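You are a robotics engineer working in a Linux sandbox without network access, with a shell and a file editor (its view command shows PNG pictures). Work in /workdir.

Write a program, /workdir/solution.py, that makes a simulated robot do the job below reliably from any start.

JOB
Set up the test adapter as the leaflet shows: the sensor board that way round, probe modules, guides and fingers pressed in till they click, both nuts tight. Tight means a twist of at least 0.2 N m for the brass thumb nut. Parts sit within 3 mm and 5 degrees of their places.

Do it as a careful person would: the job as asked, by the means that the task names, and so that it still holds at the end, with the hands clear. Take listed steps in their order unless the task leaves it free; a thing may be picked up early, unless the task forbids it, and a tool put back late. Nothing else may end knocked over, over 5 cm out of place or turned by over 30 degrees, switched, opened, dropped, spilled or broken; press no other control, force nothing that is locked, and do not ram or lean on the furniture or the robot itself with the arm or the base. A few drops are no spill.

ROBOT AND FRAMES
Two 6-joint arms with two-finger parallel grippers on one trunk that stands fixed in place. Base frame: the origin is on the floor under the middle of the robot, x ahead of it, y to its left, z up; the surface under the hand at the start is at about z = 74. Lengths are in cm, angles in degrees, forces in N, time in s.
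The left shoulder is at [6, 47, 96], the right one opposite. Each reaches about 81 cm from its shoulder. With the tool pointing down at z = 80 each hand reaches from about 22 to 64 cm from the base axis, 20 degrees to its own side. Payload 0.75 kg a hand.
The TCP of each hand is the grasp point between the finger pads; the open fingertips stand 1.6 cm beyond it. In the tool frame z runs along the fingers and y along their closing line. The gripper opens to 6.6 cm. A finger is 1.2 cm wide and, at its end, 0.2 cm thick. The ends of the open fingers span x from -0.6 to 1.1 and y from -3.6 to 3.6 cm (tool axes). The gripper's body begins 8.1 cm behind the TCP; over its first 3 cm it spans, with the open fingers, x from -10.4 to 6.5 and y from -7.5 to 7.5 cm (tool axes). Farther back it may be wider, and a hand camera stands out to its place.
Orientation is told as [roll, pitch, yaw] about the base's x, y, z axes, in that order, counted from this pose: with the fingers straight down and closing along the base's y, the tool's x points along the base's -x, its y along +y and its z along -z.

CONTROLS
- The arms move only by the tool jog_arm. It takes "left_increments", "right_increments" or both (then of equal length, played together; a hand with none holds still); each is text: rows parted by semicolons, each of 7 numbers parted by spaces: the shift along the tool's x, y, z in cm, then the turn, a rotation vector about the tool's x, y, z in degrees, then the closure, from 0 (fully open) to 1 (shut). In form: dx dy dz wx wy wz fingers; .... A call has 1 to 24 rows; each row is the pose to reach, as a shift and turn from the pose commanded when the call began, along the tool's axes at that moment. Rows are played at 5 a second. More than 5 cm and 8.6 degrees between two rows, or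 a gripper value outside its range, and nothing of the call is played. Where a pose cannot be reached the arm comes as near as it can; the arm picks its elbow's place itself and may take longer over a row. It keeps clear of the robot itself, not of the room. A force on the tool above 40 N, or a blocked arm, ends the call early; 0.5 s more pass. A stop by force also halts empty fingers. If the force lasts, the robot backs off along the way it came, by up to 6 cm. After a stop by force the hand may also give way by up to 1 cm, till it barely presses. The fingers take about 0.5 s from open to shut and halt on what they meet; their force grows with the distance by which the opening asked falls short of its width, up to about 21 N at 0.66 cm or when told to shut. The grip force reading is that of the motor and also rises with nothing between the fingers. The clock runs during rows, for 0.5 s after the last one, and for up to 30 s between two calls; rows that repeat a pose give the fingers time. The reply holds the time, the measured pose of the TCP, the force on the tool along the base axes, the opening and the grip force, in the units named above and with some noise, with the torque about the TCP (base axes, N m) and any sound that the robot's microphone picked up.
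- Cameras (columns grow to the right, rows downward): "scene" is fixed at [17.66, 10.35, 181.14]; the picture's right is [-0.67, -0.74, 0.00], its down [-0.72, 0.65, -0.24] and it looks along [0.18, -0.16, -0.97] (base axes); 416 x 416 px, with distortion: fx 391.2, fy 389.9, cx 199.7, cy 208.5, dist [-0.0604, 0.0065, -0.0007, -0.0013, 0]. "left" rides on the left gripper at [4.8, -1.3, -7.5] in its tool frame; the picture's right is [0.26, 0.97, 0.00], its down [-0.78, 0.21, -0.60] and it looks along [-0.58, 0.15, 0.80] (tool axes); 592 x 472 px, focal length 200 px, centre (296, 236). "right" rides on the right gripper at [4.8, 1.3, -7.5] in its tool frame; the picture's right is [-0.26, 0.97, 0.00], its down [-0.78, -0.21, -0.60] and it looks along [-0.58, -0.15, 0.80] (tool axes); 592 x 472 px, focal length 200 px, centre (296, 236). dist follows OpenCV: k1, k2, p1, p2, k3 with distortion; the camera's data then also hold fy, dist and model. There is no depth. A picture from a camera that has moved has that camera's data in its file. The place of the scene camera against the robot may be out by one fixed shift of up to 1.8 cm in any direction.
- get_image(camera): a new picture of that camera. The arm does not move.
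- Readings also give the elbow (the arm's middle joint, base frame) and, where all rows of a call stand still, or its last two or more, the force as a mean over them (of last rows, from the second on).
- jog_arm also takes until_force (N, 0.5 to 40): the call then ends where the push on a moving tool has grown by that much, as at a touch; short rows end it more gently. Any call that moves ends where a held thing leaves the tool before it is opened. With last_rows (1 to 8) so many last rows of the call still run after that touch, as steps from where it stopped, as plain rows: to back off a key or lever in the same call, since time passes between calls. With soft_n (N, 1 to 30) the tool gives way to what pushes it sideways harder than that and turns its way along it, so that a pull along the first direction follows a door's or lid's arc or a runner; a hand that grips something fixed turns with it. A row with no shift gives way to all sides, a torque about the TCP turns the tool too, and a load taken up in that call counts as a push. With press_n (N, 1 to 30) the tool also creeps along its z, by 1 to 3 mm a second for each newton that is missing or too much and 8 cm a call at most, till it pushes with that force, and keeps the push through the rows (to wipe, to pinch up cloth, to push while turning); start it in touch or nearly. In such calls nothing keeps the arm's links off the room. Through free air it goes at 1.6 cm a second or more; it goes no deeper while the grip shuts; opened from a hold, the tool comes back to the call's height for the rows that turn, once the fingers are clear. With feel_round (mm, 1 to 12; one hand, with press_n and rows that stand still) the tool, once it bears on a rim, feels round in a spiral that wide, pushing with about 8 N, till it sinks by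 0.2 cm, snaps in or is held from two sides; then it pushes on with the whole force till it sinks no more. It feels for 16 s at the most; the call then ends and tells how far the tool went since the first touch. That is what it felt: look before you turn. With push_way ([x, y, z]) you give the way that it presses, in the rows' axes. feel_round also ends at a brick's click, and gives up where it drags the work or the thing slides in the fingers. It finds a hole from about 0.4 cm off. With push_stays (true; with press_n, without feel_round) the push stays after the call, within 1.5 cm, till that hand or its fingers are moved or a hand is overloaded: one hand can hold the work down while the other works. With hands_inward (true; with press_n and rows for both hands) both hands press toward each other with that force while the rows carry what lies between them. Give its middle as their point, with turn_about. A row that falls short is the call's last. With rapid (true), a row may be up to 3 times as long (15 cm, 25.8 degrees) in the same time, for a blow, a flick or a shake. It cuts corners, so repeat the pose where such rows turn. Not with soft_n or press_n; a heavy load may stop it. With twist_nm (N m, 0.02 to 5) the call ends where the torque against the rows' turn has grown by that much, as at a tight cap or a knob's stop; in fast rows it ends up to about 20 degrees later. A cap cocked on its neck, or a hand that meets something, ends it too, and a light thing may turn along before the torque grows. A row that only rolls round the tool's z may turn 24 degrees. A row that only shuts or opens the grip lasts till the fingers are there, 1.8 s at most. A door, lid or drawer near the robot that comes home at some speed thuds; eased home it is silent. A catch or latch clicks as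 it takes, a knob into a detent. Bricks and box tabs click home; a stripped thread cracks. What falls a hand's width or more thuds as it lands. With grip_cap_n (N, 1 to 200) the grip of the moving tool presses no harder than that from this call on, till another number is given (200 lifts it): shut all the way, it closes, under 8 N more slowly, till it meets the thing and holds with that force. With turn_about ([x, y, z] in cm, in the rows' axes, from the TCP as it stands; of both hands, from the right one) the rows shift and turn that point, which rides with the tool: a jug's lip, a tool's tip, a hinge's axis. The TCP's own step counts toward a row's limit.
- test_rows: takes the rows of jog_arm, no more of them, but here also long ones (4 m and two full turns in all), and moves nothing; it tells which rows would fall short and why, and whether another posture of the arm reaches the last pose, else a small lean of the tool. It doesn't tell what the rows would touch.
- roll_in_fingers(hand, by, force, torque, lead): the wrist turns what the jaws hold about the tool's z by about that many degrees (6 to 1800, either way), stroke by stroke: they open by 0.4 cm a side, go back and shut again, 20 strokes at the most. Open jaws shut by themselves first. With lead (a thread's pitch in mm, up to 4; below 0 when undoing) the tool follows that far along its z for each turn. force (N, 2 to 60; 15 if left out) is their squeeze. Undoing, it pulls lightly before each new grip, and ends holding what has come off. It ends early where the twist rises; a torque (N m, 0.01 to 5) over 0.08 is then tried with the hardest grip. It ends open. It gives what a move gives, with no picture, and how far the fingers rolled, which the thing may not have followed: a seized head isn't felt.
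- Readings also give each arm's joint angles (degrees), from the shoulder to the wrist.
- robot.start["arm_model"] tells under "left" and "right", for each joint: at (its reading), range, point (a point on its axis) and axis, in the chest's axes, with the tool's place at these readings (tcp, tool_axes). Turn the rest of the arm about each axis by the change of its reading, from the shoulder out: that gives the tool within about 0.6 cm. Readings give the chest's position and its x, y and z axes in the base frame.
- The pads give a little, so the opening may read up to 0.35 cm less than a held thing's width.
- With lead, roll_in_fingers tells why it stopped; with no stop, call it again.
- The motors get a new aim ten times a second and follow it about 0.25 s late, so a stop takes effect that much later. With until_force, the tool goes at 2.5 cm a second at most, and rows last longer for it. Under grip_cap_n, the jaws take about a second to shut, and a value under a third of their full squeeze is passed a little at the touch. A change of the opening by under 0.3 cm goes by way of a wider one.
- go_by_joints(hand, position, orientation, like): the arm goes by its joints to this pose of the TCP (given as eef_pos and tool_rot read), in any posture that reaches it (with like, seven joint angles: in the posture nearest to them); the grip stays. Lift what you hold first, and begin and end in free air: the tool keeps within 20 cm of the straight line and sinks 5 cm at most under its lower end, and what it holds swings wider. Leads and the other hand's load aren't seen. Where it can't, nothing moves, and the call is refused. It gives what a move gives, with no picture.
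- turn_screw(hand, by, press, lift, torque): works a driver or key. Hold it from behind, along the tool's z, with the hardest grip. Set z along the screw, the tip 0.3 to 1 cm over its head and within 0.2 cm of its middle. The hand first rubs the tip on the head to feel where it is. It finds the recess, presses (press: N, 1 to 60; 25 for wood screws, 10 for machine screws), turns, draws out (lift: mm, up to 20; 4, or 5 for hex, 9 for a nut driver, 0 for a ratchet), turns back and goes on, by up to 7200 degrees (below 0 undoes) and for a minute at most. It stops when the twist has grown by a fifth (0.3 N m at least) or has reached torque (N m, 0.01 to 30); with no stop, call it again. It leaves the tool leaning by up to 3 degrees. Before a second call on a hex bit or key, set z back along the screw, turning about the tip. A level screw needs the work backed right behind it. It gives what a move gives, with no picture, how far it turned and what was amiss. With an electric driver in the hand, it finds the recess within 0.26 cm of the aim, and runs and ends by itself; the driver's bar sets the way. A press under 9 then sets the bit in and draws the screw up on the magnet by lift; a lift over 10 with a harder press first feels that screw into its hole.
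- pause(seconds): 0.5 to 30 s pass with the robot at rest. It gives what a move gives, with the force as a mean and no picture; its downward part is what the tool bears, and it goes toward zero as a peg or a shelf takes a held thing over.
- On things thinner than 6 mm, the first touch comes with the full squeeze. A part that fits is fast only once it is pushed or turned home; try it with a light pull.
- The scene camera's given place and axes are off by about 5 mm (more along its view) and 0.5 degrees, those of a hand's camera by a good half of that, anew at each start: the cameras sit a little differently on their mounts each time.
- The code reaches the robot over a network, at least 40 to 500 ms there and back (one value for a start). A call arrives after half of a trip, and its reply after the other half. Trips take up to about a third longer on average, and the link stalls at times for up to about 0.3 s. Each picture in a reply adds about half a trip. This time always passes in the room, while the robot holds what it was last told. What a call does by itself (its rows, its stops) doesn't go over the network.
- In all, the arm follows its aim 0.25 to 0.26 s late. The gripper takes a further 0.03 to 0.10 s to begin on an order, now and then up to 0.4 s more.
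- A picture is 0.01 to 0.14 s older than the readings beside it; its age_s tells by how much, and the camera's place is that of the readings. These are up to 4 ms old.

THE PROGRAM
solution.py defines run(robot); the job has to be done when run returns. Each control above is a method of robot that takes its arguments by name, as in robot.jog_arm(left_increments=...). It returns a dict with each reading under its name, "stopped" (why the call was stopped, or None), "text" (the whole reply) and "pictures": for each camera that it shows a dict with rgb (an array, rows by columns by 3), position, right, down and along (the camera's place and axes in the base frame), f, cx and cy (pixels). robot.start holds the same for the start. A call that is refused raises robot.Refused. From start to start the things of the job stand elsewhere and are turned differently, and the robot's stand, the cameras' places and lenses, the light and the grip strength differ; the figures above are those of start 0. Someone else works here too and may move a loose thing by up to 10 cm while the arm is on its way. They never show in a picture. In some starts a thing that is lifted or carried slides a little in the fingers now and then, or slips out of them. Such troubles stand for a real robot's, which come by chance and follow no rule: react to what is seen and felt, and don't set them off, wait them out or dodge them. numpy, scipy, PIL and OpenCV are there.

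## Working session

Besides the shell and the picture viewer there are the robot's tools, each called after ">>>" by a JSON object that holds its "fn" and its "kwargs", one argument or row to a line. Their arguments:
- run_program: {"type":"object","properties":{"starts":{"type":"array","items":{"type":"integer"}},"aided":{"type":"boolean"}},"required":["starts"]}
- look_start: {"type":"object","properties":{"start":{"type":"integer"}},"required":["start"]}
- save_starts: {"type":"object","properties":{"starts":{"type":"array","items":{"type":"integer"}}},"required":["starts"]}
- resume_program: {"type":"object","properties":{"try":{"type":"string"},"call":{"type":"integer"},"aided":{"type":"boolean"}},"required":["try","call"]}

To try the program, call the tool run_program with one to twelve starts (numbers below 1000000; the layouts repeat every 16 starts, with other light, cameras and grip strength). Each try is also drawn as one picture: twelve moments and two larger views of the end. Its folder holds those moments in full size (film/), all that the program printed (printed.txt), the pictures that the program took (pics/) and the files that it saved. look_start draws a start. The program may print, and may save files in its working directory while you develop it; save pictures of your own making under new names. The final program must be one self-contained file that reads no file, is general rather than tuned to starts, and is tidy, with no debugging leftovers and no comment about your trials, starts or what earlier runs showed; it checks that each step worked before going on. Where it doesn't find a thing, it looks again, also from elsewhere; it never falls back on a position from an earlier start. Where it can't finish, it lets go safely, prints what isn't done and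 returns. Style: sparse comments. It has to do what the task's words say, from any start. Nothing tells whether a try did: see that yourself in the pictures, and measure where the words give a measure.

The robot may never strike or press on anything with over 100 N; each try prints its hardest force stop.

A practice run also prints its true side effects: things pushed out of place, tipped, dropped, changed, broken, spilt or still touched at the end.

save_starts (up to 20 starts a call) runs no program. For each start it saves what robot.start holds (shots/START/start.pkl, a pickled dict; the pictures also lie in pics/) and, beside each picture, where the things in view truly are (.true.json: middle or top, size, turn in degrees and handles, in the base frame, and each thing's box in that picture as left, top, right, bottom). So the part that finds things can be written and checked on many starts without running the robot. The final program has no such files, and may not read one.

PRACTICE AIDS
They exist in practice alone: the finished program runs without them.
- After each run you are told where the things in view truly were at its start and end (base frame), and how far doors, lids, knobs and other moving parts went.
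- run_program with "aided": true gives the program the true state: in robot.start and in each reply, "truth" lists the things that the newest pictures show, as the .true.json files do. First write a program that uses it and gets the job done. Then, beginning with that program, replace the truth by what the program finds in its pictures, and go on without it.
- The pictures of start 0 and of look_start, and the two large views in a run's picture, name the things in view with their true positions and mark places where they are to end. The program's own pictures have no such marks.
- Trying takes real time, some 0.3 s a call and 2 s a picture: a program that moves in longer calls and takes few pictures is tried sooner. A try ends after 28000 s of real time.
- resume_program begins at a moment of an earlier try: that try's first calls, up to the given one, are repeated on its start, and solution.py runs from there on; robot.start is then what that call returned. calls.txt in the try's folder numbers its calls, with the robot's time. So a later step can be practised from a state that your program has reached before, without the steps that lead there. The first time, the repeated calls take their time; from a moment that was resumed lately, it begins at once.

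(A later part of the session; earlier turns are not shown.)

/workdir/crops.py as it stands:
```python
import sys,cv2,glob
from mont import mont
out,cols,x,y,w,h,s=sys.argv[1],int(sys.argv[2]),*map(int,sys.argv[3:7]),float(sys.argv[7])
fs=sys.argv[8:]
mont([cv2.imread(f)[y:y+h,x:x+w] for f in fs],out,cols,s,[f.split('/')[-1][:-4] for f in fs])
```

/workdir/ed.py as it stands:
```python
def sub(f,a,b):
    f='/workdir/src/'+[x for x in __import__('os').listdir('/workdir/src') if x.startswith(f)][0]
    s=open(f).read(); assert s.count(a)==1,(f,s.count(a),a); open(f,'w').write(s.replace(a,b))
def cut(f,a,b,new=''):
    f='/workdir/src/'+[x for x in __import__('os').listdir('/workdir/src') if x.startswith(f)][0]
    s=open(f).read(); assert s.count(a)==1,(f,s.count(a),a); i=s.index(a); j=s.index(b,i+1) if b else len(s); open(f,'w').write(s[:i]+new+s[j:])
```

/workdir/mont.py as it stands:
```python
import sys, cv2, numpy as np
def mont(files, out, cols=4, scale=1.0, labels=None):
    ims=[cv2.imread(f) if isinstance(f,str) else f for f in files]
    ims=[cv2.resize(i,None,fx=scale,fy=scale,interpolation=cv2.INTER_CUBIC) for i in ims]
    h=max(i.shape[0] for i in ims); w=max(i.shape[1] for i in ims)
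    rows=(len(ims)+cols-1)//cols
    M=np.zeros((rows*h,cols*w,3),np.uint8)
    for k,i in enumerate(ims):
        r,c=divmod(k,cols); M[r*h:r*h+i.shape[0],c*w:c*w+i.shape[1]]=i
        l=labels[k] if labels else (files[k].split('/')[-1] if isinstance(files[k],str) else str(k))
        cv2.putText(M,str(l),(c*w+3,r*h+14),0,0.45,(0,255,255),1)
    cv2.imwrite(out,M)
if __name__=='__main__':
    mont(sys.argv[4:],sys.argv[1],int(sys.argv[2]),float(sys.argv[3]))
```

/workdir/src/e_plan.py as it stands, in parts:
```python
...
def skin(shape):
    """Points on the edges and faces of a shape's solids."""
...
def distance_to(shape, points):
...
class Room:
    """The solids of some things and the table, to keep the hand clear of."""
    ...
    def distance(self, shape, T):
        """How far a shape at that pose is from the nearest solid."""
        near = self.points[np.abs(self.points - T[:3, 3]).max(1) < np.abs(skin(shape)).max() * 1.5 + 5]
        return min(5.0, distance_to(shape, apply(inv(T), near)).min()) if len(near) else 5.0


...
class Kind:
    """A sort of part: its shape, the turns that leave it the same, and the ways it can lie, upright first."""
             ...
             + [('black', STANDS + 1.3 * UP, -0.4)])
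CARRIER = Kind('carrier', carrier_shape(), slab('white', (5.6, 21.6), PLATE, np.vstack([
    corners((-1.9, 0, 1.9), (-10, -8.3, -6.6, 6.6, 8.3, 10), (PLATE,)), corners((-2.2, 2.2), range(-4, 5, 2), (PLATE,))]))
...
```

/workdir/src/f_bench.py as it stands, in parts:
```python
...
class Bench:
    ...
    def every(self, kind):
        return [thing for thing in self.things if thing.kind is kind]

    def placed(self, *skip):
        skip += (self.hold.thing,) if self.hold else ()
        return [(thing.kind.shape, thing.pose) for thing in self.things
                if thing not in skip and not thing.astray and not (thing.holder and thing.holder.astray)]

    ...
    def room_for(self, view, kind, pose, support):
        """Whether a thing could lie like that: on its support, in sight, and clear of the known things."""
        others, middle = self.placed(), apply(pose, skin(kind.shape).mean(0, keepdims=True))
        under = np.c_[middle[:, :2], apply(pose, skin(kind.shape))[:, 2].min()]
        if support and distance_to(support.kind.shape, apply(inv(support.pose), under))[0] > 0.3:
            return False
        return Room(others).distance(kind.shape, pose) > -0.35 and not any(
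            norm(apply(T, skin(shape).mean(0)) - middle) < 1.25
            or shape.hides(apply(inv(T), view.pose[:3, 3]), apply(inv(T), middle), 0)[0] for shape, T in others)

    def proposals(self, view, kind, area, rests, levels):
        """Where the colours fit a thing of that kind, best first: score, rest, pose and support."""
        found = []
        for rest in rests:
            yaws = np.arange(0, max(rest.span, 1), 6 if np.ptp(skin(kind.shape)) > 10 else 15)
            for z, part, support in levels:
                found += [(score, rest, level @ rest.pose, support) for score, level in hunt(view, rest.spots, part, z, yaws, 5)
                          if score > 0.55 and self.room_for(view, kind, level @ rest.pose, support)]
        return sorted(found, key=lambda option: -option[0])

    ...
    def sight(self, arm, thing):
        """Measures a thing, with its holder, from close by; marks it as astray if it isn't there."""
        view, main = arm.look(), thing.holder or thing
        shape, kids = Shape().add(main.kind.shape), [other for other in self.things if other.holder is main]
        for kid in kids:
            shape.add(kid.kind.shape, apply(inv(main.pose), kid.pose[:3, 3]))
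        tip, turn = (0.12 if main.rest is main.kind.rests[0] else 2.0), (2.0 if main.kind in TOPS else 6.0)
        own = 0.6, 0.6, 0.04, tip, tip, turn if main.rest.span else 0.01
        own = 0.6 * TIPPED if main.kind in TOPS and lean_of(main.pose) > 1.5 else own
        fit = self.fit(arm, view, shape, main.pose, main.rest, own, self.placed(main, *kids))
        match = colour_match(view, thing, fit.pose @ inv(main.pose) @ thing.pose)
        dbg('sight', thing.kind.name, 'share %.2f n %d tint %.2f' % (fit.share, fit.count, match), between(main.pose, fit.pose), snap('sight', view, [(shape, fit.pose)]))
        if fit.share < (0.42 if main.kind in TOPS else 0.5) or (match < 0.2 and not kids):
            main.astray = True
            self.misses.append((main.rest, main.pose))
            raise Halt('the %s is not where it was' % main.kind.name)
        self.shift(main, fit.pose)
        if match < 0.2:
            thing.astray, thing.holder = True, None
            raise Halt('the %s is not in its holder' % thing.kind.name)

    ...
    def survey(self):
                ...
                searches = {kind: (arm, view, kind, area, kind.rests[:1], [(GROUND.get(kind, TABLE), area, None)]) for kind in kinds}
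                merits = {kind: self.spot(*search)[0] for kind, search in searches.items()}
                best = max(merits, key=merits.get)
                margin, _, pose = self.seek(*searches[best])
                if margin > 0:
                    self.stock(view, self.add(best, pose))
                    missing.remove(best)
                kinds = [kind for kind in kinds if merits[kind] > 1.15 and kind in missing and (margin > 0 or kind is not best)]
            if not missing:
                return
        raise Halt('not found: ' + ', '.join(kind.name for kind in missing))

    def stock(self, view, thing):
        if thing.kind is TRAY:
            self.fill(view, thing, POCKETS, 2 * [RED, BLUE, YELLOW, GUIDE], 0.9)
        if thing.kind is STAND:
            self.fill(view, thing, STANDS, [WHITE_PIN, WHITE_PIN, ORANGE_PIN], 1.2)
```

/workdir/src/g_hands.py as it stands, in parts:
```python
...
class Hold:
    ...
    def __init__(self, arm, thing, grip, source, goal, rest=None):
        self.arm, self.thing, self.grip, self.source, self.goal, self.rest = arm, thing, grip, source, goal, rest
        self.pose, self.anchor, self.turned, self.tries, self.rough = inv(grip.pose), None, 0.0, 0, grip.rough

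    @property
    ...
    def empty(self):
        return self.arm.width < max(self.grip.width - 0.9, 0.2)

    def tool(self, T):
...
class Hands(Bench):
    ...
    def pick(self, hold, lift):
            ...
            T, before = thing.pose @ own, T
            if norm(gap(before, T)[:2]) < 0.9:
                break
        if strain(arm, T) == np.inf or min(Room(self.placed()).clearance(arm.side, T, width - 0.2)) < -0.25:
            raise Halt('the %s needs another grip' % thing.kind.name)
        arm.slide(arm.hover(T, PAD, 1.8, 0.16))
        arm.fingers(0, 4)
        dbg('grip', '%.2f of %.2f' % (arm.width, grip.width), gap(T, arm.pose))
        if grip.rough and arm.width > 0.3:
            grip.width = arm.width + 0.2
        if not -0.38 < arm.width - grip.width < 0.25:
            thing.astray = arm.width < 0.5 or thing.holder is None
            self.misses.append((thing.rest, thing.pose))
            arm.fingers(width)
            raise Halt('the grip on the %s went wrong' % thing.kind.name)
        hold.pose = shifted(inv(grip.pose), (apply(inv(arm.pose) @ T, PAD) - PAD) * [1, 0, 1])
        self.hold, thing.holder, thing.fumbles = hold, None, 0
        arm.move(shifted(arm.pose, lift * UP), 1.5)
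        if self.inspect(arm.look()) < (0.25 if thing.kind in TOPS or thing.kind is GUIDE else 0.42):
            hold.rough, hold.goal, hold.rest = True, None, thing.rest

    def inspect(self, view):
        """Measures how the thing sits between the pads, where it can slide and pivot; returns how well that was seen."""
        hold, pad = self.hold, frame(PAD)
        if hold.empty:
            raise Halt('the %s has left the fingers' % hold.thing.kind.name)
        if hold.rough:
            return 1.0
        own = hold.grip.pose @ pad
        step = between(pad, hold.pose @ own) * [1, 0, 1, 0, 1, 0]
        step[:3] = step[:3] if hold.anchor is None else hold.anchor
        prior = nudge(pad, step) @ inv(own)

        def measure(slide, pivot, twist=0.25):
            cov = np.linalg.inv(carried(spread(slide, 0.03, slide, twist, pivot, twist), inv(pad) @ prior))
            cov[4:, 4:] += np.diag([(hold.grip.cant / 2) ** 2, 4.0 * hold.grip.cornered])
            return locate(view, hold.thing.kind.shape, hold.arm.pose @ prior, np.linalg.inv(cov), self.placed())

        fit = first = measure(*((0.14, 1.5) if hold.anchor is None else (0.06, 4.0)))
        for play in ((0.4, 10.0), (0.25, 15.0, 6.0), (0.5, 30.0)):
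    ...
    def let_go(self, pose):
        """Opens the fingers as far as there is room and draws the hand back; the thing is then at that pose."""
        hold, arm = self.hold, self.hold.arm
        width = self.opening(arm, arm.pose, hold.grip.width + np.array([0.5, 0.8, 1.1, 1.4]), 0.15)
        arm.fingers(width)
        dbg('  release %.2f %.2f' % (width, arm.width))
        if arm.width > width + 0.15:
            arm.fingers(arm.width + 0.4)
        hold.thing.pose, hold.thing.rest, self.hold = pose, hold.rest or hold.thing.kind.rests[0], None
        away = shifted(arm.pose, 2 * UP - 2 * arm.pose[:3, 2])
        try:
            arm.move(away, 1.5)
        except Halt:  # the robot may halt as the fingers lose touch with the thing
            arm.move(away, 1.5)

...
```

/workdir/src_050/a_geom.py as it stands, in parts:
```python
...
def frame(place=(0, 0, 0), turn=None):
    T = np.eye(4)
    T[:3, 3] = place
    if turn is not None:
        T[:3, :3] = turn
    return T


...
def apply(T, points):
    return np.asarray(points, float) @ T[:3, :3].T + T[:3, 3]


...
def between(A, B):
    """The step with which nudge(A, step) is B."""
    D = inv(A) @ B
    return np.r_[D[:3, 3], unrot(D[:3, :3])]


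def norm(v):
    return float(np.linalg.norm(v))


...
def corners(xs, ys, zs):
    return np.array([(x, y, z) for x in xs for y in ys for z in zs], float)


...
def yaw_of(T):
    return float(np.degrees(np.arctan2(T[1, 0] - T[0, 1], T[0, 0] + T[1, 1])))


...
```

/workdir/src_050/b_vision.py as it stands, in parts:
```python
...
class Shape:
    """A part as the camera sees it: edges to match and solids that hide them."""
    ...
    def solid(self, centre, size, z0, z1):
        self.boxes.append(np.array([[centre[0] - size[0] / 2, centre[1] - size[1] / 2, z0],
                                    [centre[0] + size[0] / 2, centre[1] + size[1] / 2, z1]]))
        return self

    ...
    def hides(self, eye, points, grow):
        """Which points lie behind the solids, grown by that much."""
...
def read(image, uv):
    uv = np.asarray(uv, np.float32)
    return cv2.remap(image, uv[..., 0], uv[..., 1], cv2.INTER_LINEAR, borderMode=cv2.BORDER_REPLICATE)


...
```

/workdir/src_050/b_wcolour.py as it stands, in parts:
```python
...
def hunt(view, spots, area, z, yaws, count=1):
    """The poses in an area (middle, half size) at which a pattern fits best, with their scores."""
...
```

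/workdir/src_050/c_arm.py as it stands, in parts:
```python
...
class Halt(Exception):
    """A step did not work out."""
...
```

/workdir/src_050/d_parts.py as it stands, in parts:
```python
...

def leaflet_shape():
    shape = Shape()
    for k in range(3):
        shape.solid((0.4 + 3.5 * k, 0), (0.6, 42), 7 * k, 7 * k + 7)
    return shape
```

View /workdir/v/a.png

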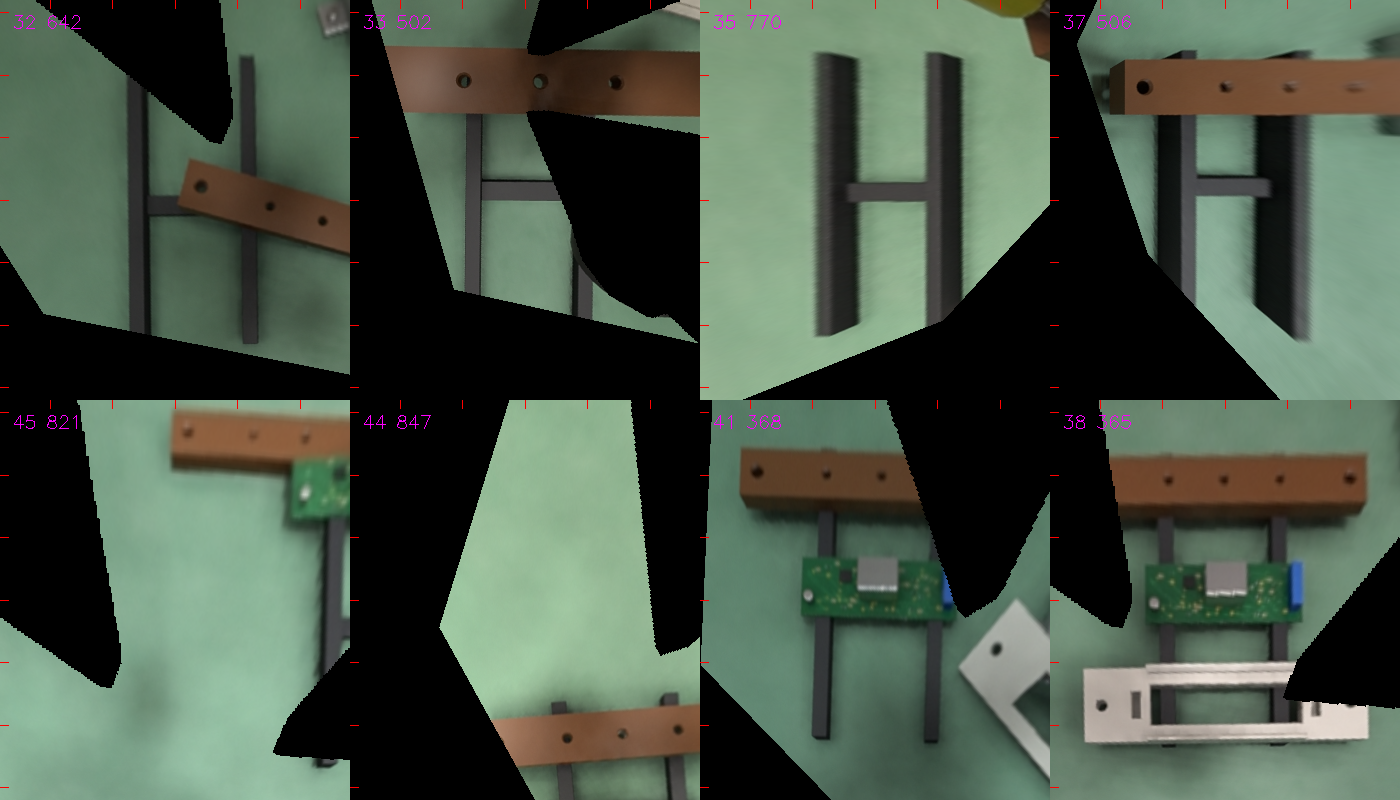

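```bash
cd /workdir; grep -n "#119\|#118\|#117" runs/052_start44/out.txt | cut -c1-260; grep -n "sight guide" runs/052_start45/out.txt | cut -c1-200;  grep -n "  spot" runs/052_start45/out.txt | sed -n '38,75p' | cut -c1-200
```

```text
710:  spot 1.51 (0, array([ 52.35, -25.26,  75.06])) #117 TRUE [44.7, -31.5, 75.7] y-68 t0 [52.0, -25.5, 75.6] y-73 t90
717:  spot 1.94 (2, array([ 51.91, -25.55,  75.6 ])) #118 TRUE [44.7, -31.5, 75.7] y-68 t0 [52.0, -25.5, 75.6] y-73 t90
720:sight guide share 0.79 n 27 tint 0.04 [ 0.01 -0.06  0.03 -0.7  -0.44 -1.53] #119
387:sight guide share 0.80 n 139 tint 1.00 [ 0.04  0.04 -0.04  0.04 -0.03 -0.34] #66
460:sight guide share 0.77 n 43 tint 0.22 [-0.04 -0.01 -0.05  0.65 -0.18  0.24] #74
471:sight guide share 0.88 n 55 tint 1.00 [ 0.19  0.12 -0.    0.    0.   -0.28] #77
767:sight guide share 0.54 n 27 tint 0.47 [ 0.03 -0.   -0.06 -0.01 -0.01 -0.03] #108
1078:sight guide share 0.59 n 28 tint 1.00 [-0.06 -0.14 -0.    0.01 -0.   -0.65] #137
1404:sight guide share 0.47 n 22 tint 1.00 [ 0.04  0.01  0.    0.   -0.   -0.76] #167
1745:sight guide share 0.46 n 23 tint 0.39 [-0.03 -0.   -0.16 -0.42  1.47  0.03] #198
640:  spot 0.00 #97 TRUE [44.3, -32.7, 75.7] y-53 t0 [58.2, -9.1, 79.4] y134 t93
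652:  spot 1.33 (1, array([ 38.74, -24.11,  75.83])) #98 TRUE [44.3, -32.7, 75.7] y-53 t0 [58.2, -9.1, 79.4] y134 t93
664:  spot 1.30 (1, array([ 39.12, -24.21,  75.82])) #99 TRUE [44.3, -32.7, 75.7] y-53 t0 [58.2, -9.1, 79.4] y134 t93
677:  spot 1.68 (0, array([59.91, 34.31, 75.06])) #100 TRUE [44.3, -32.7, 75.7] y-53 t0 [58.2, -9.1, 79.4] y134 t93
689:  spot 1.56 (1, array([60.62, 34.42, 74.6 ])) #101 TRUE [44.3, -32.7, 75.7] y-53 t0 [58.2, -9.1, 79.4] y134 t93
701:  spot 1.68 (0, array([45.94, 35.19, 75.05])) #102 TRUE [44.3, -32.7, 75.7] y-53 t0 [58.2, -9.1, 79.4] y134 t93
713:  spot 1.64 (1, array([45.99, 35.14, 74.6 ])) #103 TRUE [44.3, -32.7, 75.7] y-53 t0 [58.2, -9.1, 79.4] y134 t93
726:  spot 1.24 (0, array([ 42.5 , -41.81,  76.28])) #104 TRUE [44.3, -32.7, 75.7] y-53 t0 [58.2, -9.1, 79.4] y134 t93
738:  spot 1.41 (1, array([ 42.38, -41.22,  75.83])) #105 TRUE [44.3, -32.7, 75.7] y-53 t0 [58.2, -9.1, 79.4] y134 t93
751:  spot 1.52 (0, array([45.82, 35.09, 75.04])) #106 TRUE [44.3, -32.7, 75.7] y-53 t0 [58.2, -9.1, 79.4] y134 t93
763:  spot 1.64 (0, array([46.17, 35.34, 75.06])) #107 TRUE [44.3, -32.7, 75.7] y-53 t0 [58.2, -9.1, 79.4] y134 t93
783:  spot 1.58 (1, array([47.99, 34.94, 74.59])) #109 TRUE [44.3, -32.7, 75.7] y-53 t0 [58.2, -9.1, 79.4] y134 t93
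795:  spot 1.66 (0, array([47.78, 35.19, 75.05])) #110 TRUE [44.3, -32.7, 75.7] y-53 t0 [58.2, -9.1, 79.4] y134 t93
807:  spot 1.60 (0, array([48.5 , 35.07, 75.07])) #111 TRUE [44.3, -32.7, 75.7] y-53 t0 [58.2, -9.1, 79.4] y134 t93
817:  spot 1.56 (0, array([48.11, 35.17, 75.06])) #112 TRUE [44.3, -32.7, 75.7] y-53 t0 [58.2, -9.1, 79.4] y134 t93
829:  spot 1.60 (0, array([47.81, 34.98, 75.05])) #113 TRUE [44.3, -32.7, 75.7] y-53 t0 [58.2, -9.1, 79.4] y134 t93
839:  spot 1.62 (1, array([47.94, 35.12, 74.6 ])) #114 TRUE [44.3, -32.7, 75.7] y-53 t0 [58.2, -9.1, 79.4] y134 t93
851:  spot 1.60 (0, array([47.73, 35.35, 75.05])) #115 TRUE [44.3, -32.7, 75.7] y-53 t0 [58.2, -9.1, 79.4] y134 t93
861:  spot 1.63 (1, array([47.97, 35.14, 74.6 ])) #116 TRUE [44.3, -32.7, 75.7] y-53 t0 [58.2, -9.1, 79.4] y134 t93
873:  spot 1.53 (0, array([47.05, 26.4 , 75.06])) #117 TRUE [44.3, -32.7, 75.7] y-53 t0 [58.2, -9.1, 79.4] y134 t93
883:  spot 1.60 (1, array([47.16, 26.02, 74.6 ])) #118 TRUE [44.3, -32.7, 75.7] y-53 t0 [58.2, -9.1, 79.4] y134 t93
895:  spot 1.68 (0, array([47.85, 35.02, 75.05])) #119 TRUE [44.3, -32.7, 75.7] y-53 t0 [58.2, -9.1, 79.4] y134 t93
905:  spot 1.61 (1, array([47.94, 35.09, 74.6 ])) #120 TRUE [44.3, -32.7, 75.7] y-53 t0 [58.2, -9.1, 79.4] y134 t93
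917:  spot 1.59 (0, array([48.25, 34.81, 75.06])) #121 TRUE [44.3, -32.7, 75.7] y-53 t0 [58.2, -9.1, 79.4] y134 t93
929:  spot 1.62 (0, array([48.13, 35.16, 75.06])) #122 TRUE [44.3, -32.7, 75.7] y-53 t0 [58.2, -9.1, 79.4] y134 t93
941:  spot 1.36 (1, array([61.04, 25.38, 74.6 ])) #123 TRUE [44.3, -32.7, 75.7] y-53 t0 [58.2, -9.1, 79.4] y134 t93
945:  spot 1.54 (1, array([60.84, 25.03, 74.6 ])) #124 TRUE [44.3, -32.7, 75.7] y-53 t0 [58.2, -9.1, 79.4] y134 t93
957:  spot 1.14 (2, array([56.57, -6.72, 80.39])) #125 TRUE [44.3, -32.7, 75.7] y-53 t0 [58.2, -9.1, 79.4] y134 t93
969:  spot 0.00 #126 TRUE [44.3, -32.7, 75.7] y-53 t0 [58.2, -9.1, 79.4] y134 t93
973:  spot 1.27 (2, array([56.79, -9.85, 80.41])) #127 TRUE [44.3, -32.7, 75.7] y-53 t0 [58.2, -9.1, 79.4] y134 t93
977:  spot 1.24 (2, array([ 56.52, -10.23,  80.39])) #128 TRUE [44.3, -32.7, 75.7] y-53 t0 [58.2, -9.1, 79.4] y134 t93
989:  spot 1.32 (1, array([ 38.78, -24.12,  75.83])) #129 TRUE [44.3, -32.7, 75.7] y-53 t0 [58.2, -9.1, 79.4] y134 t93
1001:  spot 1.30 (1, array([ 39.13, -24.2 ,  75.82])) #130 TRUE [44.3, -32.7, 75.7] y-53 t0 [58.2, -9.1, 79.4] y134 t93
1013:  spot 1.23 (1, array([ 42.66, -40.08,  75.81])) #131 TRUE [44.3, -32.7, 75.7] y-53 t0 [58.2, -9.1, 79.4] y134 t93
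1025:  spot 1.26 (0, array([ 40.65, -40.67,  76.27])) #132 TRUE [44.3, -32.7, 75.7] y-53 t0 [58.2, -9.1, 79.4] y134 t93
1037:  spot 1.28 (1, array([ 63.46, -33.06,  74.6 ])) #133 TRUE [44.3, -32.7, 75.7] y-53 t0 [58.2, -9.1, 79.4] y134 t93
1049:  spot 1.37 (1, array([ 63.06, -32.62,  74.6 ])) #134 TRUE [44.3, -32.7, 75.7] y-53 t0 [58.2, -9.1, 79.4] y134 t93
1061:  spot 1.21 (0, array([ 42.55, -41.81,  76.28])) #135 TRUE [44.3, -32.7, 75.7] y-53 t0 [58.2, -9.1, 79.4] y134 t93
```

```bash
cd /workdir; ls runs/052_start45/s | sed -n '79,88p;126,129p' | tr '\n' ' '; python3 crops.py v/a.png 3 300 250 600 480 0.75 runs/052_start44/s/119_* runs/052_start45/s/074_* runs/052_start45/s/079_* runs/052_start45/s/080_* runs/052_start45/s/081_* runs/052_start45/s/082_*; sed -n '471,530p' runs/052_start45/out.txt | cut -c1-200
```

```text
078_held.jpg 079_held.jpg 080_examine.jpg 081_spot.jpg 082_spot.jpg 083_spot.jpg 084_spot.jpg 085_spot.jpg 086_spot.jpg 087_spot.jpg 125_spot.jpg 126_spot.jpg 127_spot.jpg 128_spot.jpg sight guide share 0.88 n 55 tint 1.00 [ 0.19  0.12 -0.    0.    0.   -0.28] #77
   hover [-0.1   0.07  1.81] slant 0.12 4.3
grip 3.27 of 3.39 [-0.11 -0.06 -0.09  0.01  0.31  0.16]
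  held 0.67 0.67 n 39 [-0.19  0.01 -0.   -0.04 -0.2  -0.08] 3.27 #78
go right [ 58.2  -11.11  83.42] floor 83.5 least 0.54 wanted 0.45 17
  base [ 0.04 -0.04 -0.03  0.01 -0.   -0.04]
  host 0.78 [-0.05  0.05 -0.    0.   -0.01  0.03]
  held 0.61 0.61 n 35 [-0.19  0.01  0.   -0.   -0.08 -0.  ] 3.27 #79
   hover [-0.27  0.06  0.35] slant 0.00 3.5
   hover [-0.13  0.    0.51] slant 0.00 2.4
   hover [0.05 0.05 0.59] slant 0.00 2.7
land (0, 0) [0.03 0.05 0.12] 5.6 [ 0.55 -0.06 -0.19]
   push 4 0 [0.01 0.04 0.01] 8.8
   push 7 0 [-0.01 -0.01 -0.04] 10.4
   push 6 4 [ 0.41 -0.66 -0.43] 5.6
  base [ 0.03  0.   -0.06 -0.   -0.04 -0.01]
  host 0.65 [-0.02 -0.03  0.    0.01 -0.01 -0.01]
HALT the guide has left the fingers
===== guide [ 0.   -6.83  2.6 ] attempt 2 call 404
  base [ 0.02 -0.01 -0.03  0.02  0.   -0.  ]
  host 0.75 [-0.07 -0.02 -0.01  0.03 -0.01 -0.06]
examine ['0.34', '0.35', '0.40', '0.46', '0.42', '0.43', '0.36', '0.37'] 17 tint 0.19 [  0.01   0.08   0.37 -11.03  -0.21   0.45] [] #80
HALT the guide is not on its seat
===== guide [ 0.   -6.83  2.6 ] attempt 3 call 407
go right [ 56.85 -14.24  87.95] floor 81.0 least 1.00 wanted 0.90 11
  cand guide 2 [ 61.34 -20.85  79.8 ] yaw -60 score 0.93 share 0.35 n 11
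  cand guide 2 [ 61.94 -21.15  79.8 ] yaw -165 score 0.93 share 0.49 n 13
  cand guide 2 [ 61.93 -21.2   79.8 ] yaw 180 score 0.93 share 0.45 n 13
  cand guide 1 [ 59.96 -21.45  78.8 ] yaw 0 score 0.92 share 0.21 n 8
  cand guide 2 [57.97 -9.83 80.39] yaw 180 score 0.92 share 0.36 n 10
  cand guide 2 [57.16 -9.2  80.39] yaw -75 score 0.91 share 0.26 n 7
  cand guide 2 [ 57.37 -10.22  80.39] yaw 90 score 0.91 share 0.37 n 12
  cand guide 1 [ 60.1  -22.49  78.8 ] yaw -165 score 0.90 share 0.23 n 8
  cand guide 1 [ 60.04 -21.56  78.8 ] yaw -15 score 0.90 share 0.16 n 6
  cand guide 2 [ 60.02 -21.23  79.8 ] yaw 15 score 0.86 share 0.29 n 10
  spot 1.42 (2, array([ 61.76, -21.24,  79.8 ])) #81 TRUE [44.3, -32.7, 75.7] y-53 t0 [58.2, -9.1, 79.4] y134 t93
go right [ 61.44 -22.88  83.95] floor 86.0 least 1.00 wanted 0.90 7
  cand guide 1 [ 60.58 -24.05  78.8 ] yaw -165 score 0.81 share 0.32 n 19
  cand guide 0 [ 60.17 -23.17  78.8 ] yaw 15 score 0.79 share 0.41 n 21
  cand guide 1 [ 64.08 -24.88  78.8 ] yaw -135 score 0.78 share 0.20 n 8
  cand guide 1 [ 60.74 -23.87  78.8 ] yaw -150 score 0.78 share 0.31 n 18
  cand guide 1 [ 64.35 -24.76  78.8 ] yaw -120 score 0.77 share 0.13 n 6
  cand guide 1 [ 63.8  -24.97  78.8 ] yaw -150 score 0.77 share 0.21 n 8
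  cand guide 2 [ 59.55 -23.44  79.8 ] yaw 30 score 0.72 share 0.39 n 17
  spot 1.20 (0, array([ 60.35, -23.13,  79.26])) #82 TRUE [44.3, -32.7, 75.7] y-53 t0 [58.2, -9.1, 79.4] y134 t93
go right [ 48.1  -14.4   87.95] floor 81.0 least 1.00 wanted 0.90 9
  cand guide 2 [ 56.6  -10.25  80.39] yaw 105 score 0.89 share 0.34 n 9
  cand guide 2 [ 60.65 -24.62  79.8 ] yaw -150 score 0.68 share 0.10 n 1
  spot 0.00 #83 TRUE [44.3, -32.7, 75.7] y-53 t0 [58.2, -9.1, 79.4] y134 t93
go right [ 56.48 -23.96  87.95] floor 81.0 least 1.00 wanted 0.90 7
  cand guide 1 [ 62.06 -31.71  78.8 ] yaw -45 score 0.91 share 0.32 n 10
  cand guide 1 [ 61.97 -31.72  78.8 ] yaw -30 score 0.91 share 0.25 n 7
  cand guide 1 [ 62.47 -31.68  78.8 ] yaw -60 score 0.90 share 0.18 n 4
  cand guide 2 [ 64.53 -33.84  75.6 ] yaw -150 score 0.89 share 0.39 n 6
  cand guide 1 [ 64.99 -35.38  74.6 ] yaw 165 score 0.88 share 0.43 n 7
  cand guide 1 [ 64.66 -34.45  74.6 ] yaw 90 score 0.88 share 0.31 n 3
  cand guide 0 [ 64.8  -34.17  74.6 ] yaw 75 score 0.85 share 0.32 n 3
  cand guide 0 [ 61.74 -31.64  78.8 ] yaw 90 score 0.83 share 0.19 n 4
  spot 1.32 (1, array([ 65.05, -35.06,  74.6 ])) #84 TRUE [44.3, -32.7, 75.7] y-53 t0 [58.2, -9.1, 79.4] y134 t93
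go right [ 62.08 -37.33  84.67] floor 81.0 least 1.00 wanted 0.90 8
```

View /workdir/v/a.png

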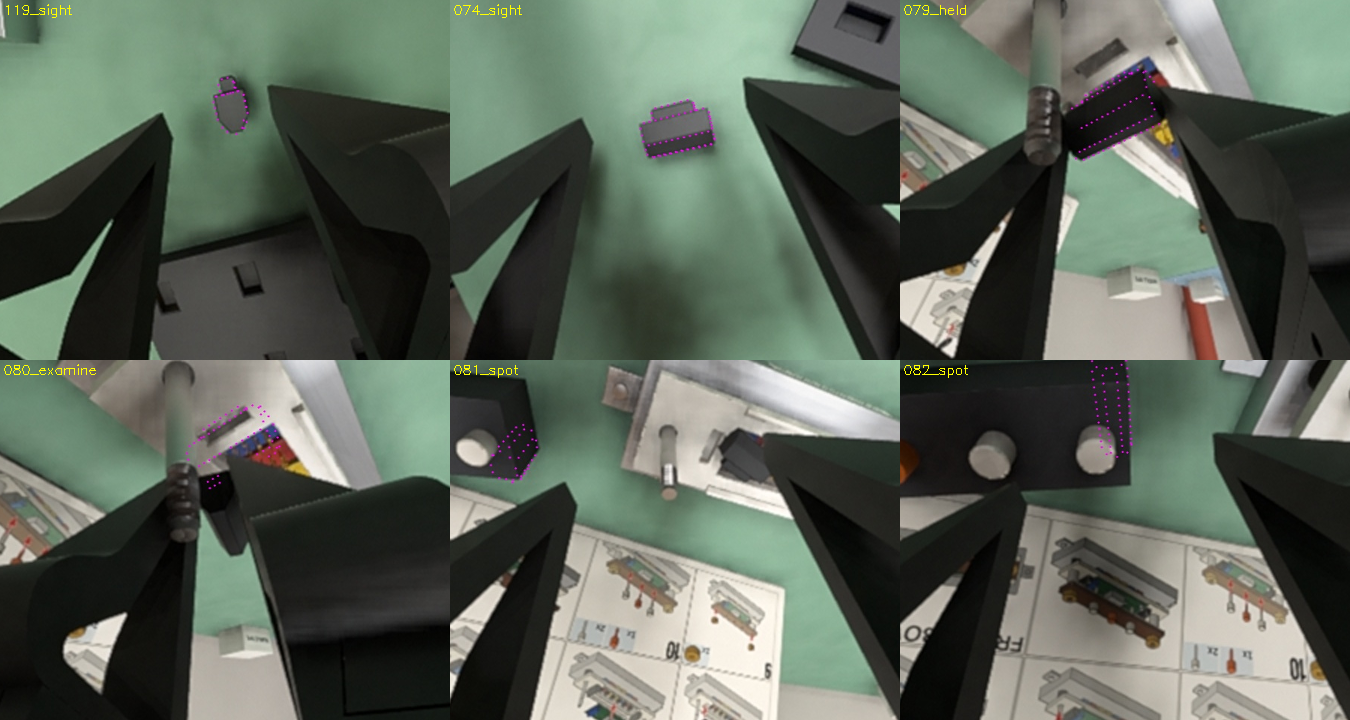

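```bash
cd /workdir; cp -r src src_052; cat ed.py; cat > e16.py <<'E'
exec(open('ed.py').read())
sub('d','''def leaflet_shape():''','''def rack_shape():
    return Shape().solid((0, -4.5), (23, 1.2), 0, 0.9).solid((0, 4.5), (23, 1.2), 0, 0.9).solid((0, 0), (1.2, 9), 0, 0.9)


def leaflet_shape():''')
sub('e','''CARRIER = Kind('carrier',''','''RACK = Kind('plate rack', rack_shape(), [
    ('black', corners((-4.6, -3.6, 3.8, 4.8), (-4.8, -4.2, 4.2, 4.8), (0.9,)), 2.0),
    ('black', corners((-4.6, -3.6, 3.8, 4.8), (-5.7, -3.3, 3.3, 5.7), (0.9,)), -1.0)])
CARRIER = Kind('carrier',''')
cut('f','''        others, middle = self.placed(), apply(pose, skin(kind.shape).mean(0, keepdims=True))''','''    def proposals(''','''        others, middle = self.placed(), apply(pose, skin(kind.shape).mean(0, keepdims=True))
        if support and (np.abs(apply(inv(support.pose), middle[0])) - skin(support.kind.shape).max(0))[:2].max() > 0.3:
            return False
        return Room(others).distance(kind.shape, pose) > -0.35 and not any(
            norm(apply(T, skin(shape).mean(0)) - middle) < 1.25 or distance_to(shape, apply(inv(T), middle))[0] < 0.3
            or shape.hides(apply(inv(T), view.pose[:3, 3]), apply(inv(T), middle), 0)[0] for shape, T in others)

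''')
sub('f','''        if fit.share < (0.42 if main.kind in TOPS else 0.5) or (match < 0.2 and not kids):''','''        if fit.share < (0.42 if main.kind in TOPS else 0.5) or (match < 0.2 and fit.share < 0.7 and not kids):''')
sub('f','''        if match < 0.2:
            thing.astray''','''        if match < 0.2 and thing.holder:
            thing.astray''')
sub('f','''            if not missing:
                return
''','''            if not missing:
                return self.find_rack()
''')
sub('f','''    def stock(''','''    def find_rack(self):
        """Notes the black rails under the three plates, so that they aren't taken for a part later."""
        plates = [self.every(kind)[0].pose for kind in (CARRIER, BAR)]
        middle, yaw = np.mean(plates, 0)[:2, 3], yaw_of(np.mean(plates, 0))
        for score, pose in hunt(self.scene, RACK.rests[0].spots, (middle, (0.01, 1.4)), TABLE, yaw + np.arange(-2, 3, 2)):
            dbg('rack %.2f' % score, between(frame(np.r_[middle, TABLE], rz(yaw)), pose))
            if score > 0.55:
                self.add(RACK, pose)

    def stock(''')
# a thing that has turned in the fingers but is still pinched
sub('g','''        self.pose, self.anchor, self.turned, self.tries, self.rough = inv(grip.pose), None, 0.0, 0, grip.rough
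''','''        self.pose, self.width, self.rough = inv(grip.pose), grip.width, grip.rough
        self.anchor, self.turned, self.tries = None, 0.0, 0
''')
sub('g','''        return self.arm.width < max(self.grip.width - 0.9, 0.2)
''','''        return self.arm.width < 0.2

    def mistrust(self):
        """Notes that the thing hangs in some unknown way, and so has to go back to the table."""
        self.rough, self.goal, self.rest, self.width = True, None, self.thing.rest, self.arm.width + 0.2
''')
sub('g','''        if grip.rough and arm.width > 0.3:
            grip.width = arm.width + 0.2
        if not -0.38 < arm.width - grip.width < 0.25:''','''        if grip.rough and arm.width > 0.3:
            hold.mistrust()
        if not -0.38 < arm.width - hold.width < 0.25:''')
sub('g','''            hold.rough, hold.goal, hold.rest = True, None, thing.rest
''','''            hold.mistrust()
''')
sub('g','''        if hold.rough:
            return 1.0
''','''        if hold.rough:
            return 1.0
        if hold.arm.width < hold.width - 0.9:
            hold.mistrust()
            raise Halt('the %s has slid round in the fingers' % hold.thing.kind.name)
''')
sub('g','''hold.grip.width + np.array([0.5, 0.8, 1.1, 1.4])''','''hold.width + np.array([0.5, 0.8, 1.1, 1.4])''')
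E
python3 e16.py; grep -n "empty\|\.rough" src/*.py | cut -c1-170
```

```text
def sub(f,a,b):
    f='/workdir/src/'+[x for x in __import__('os').listdir('/workdir/src') if x.startswith(f)][0]
    s=open(f).read(); assert s.count(a)==1,(f,s.count(a),a); open(f,'w').write(s.replace(a,b))
def cut(f,a,b,new=''):
    f='/workdir/src/'+[x for x in __import__('os').listdir('/workdir/src') if x.startswith(f)][0]
    s=open(f).read(); assert s.count(a)==1,(f,s.count(a),a); i=s.index(a); j=s.index(b,i+1) if b else len(s); open(f,'w').write(s[:i]+new+s[j:])
src/e_plan.py:90:        self.cost, self.cornered, self.rough = cost + (tilt / 45) ** 4 + abs(cant) / 8, heading % 90 != 0, False
src/e_plan.py:108:        grip.pose, grip.rough, grip.level = inv(rest.pose) @ grip.pose, True, grip
src/f_bench.py:75:        """Sets the empty fingers to that width, higher up if something is in their way."""
src/g_hands.py:13:        self.pose, self.width, self.rough = inv(grip.pose), grip.width, grip.rough
src/g_hands.py:21:    def empty(self):
src/g_hands.py:26:        self.rough, self.goal, self.rest, self.width = True, None, self.thing.rest, self.arm.width + 0.2
src/g_hands.py:38:        found = {(arm, grip): stance(arm, thing.kind.turns[:1 if grip.rough else None], pose, grip, room, spare, rise, pivot=pivot)
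src/g_hands.py:136:        width = self.opening(arm, T, grip.width + np.array([1.2, 1.7, 2.2]) - 0.6 * grip.rough, 0.4)
src/g_hands.py:141:            if not grip.rough:
src/g_hands.py:151:        if grip.rough and arm.width > 0.3:
src/g_hands.py:167:        if hold.empty:
src/g_hands.py:169:        if hold.rough:
src/g_hands.py:229:        hold.thing.astray = askew or hold.rough or not hold.rest.steady
src/g_hands.py:236:        for rest in [hold.rest] if hold.rough else sorted(kind.rests, key=lambda rest: not rest.steady):
src/g_hands.py:250:        if hold and hold.empty:
```

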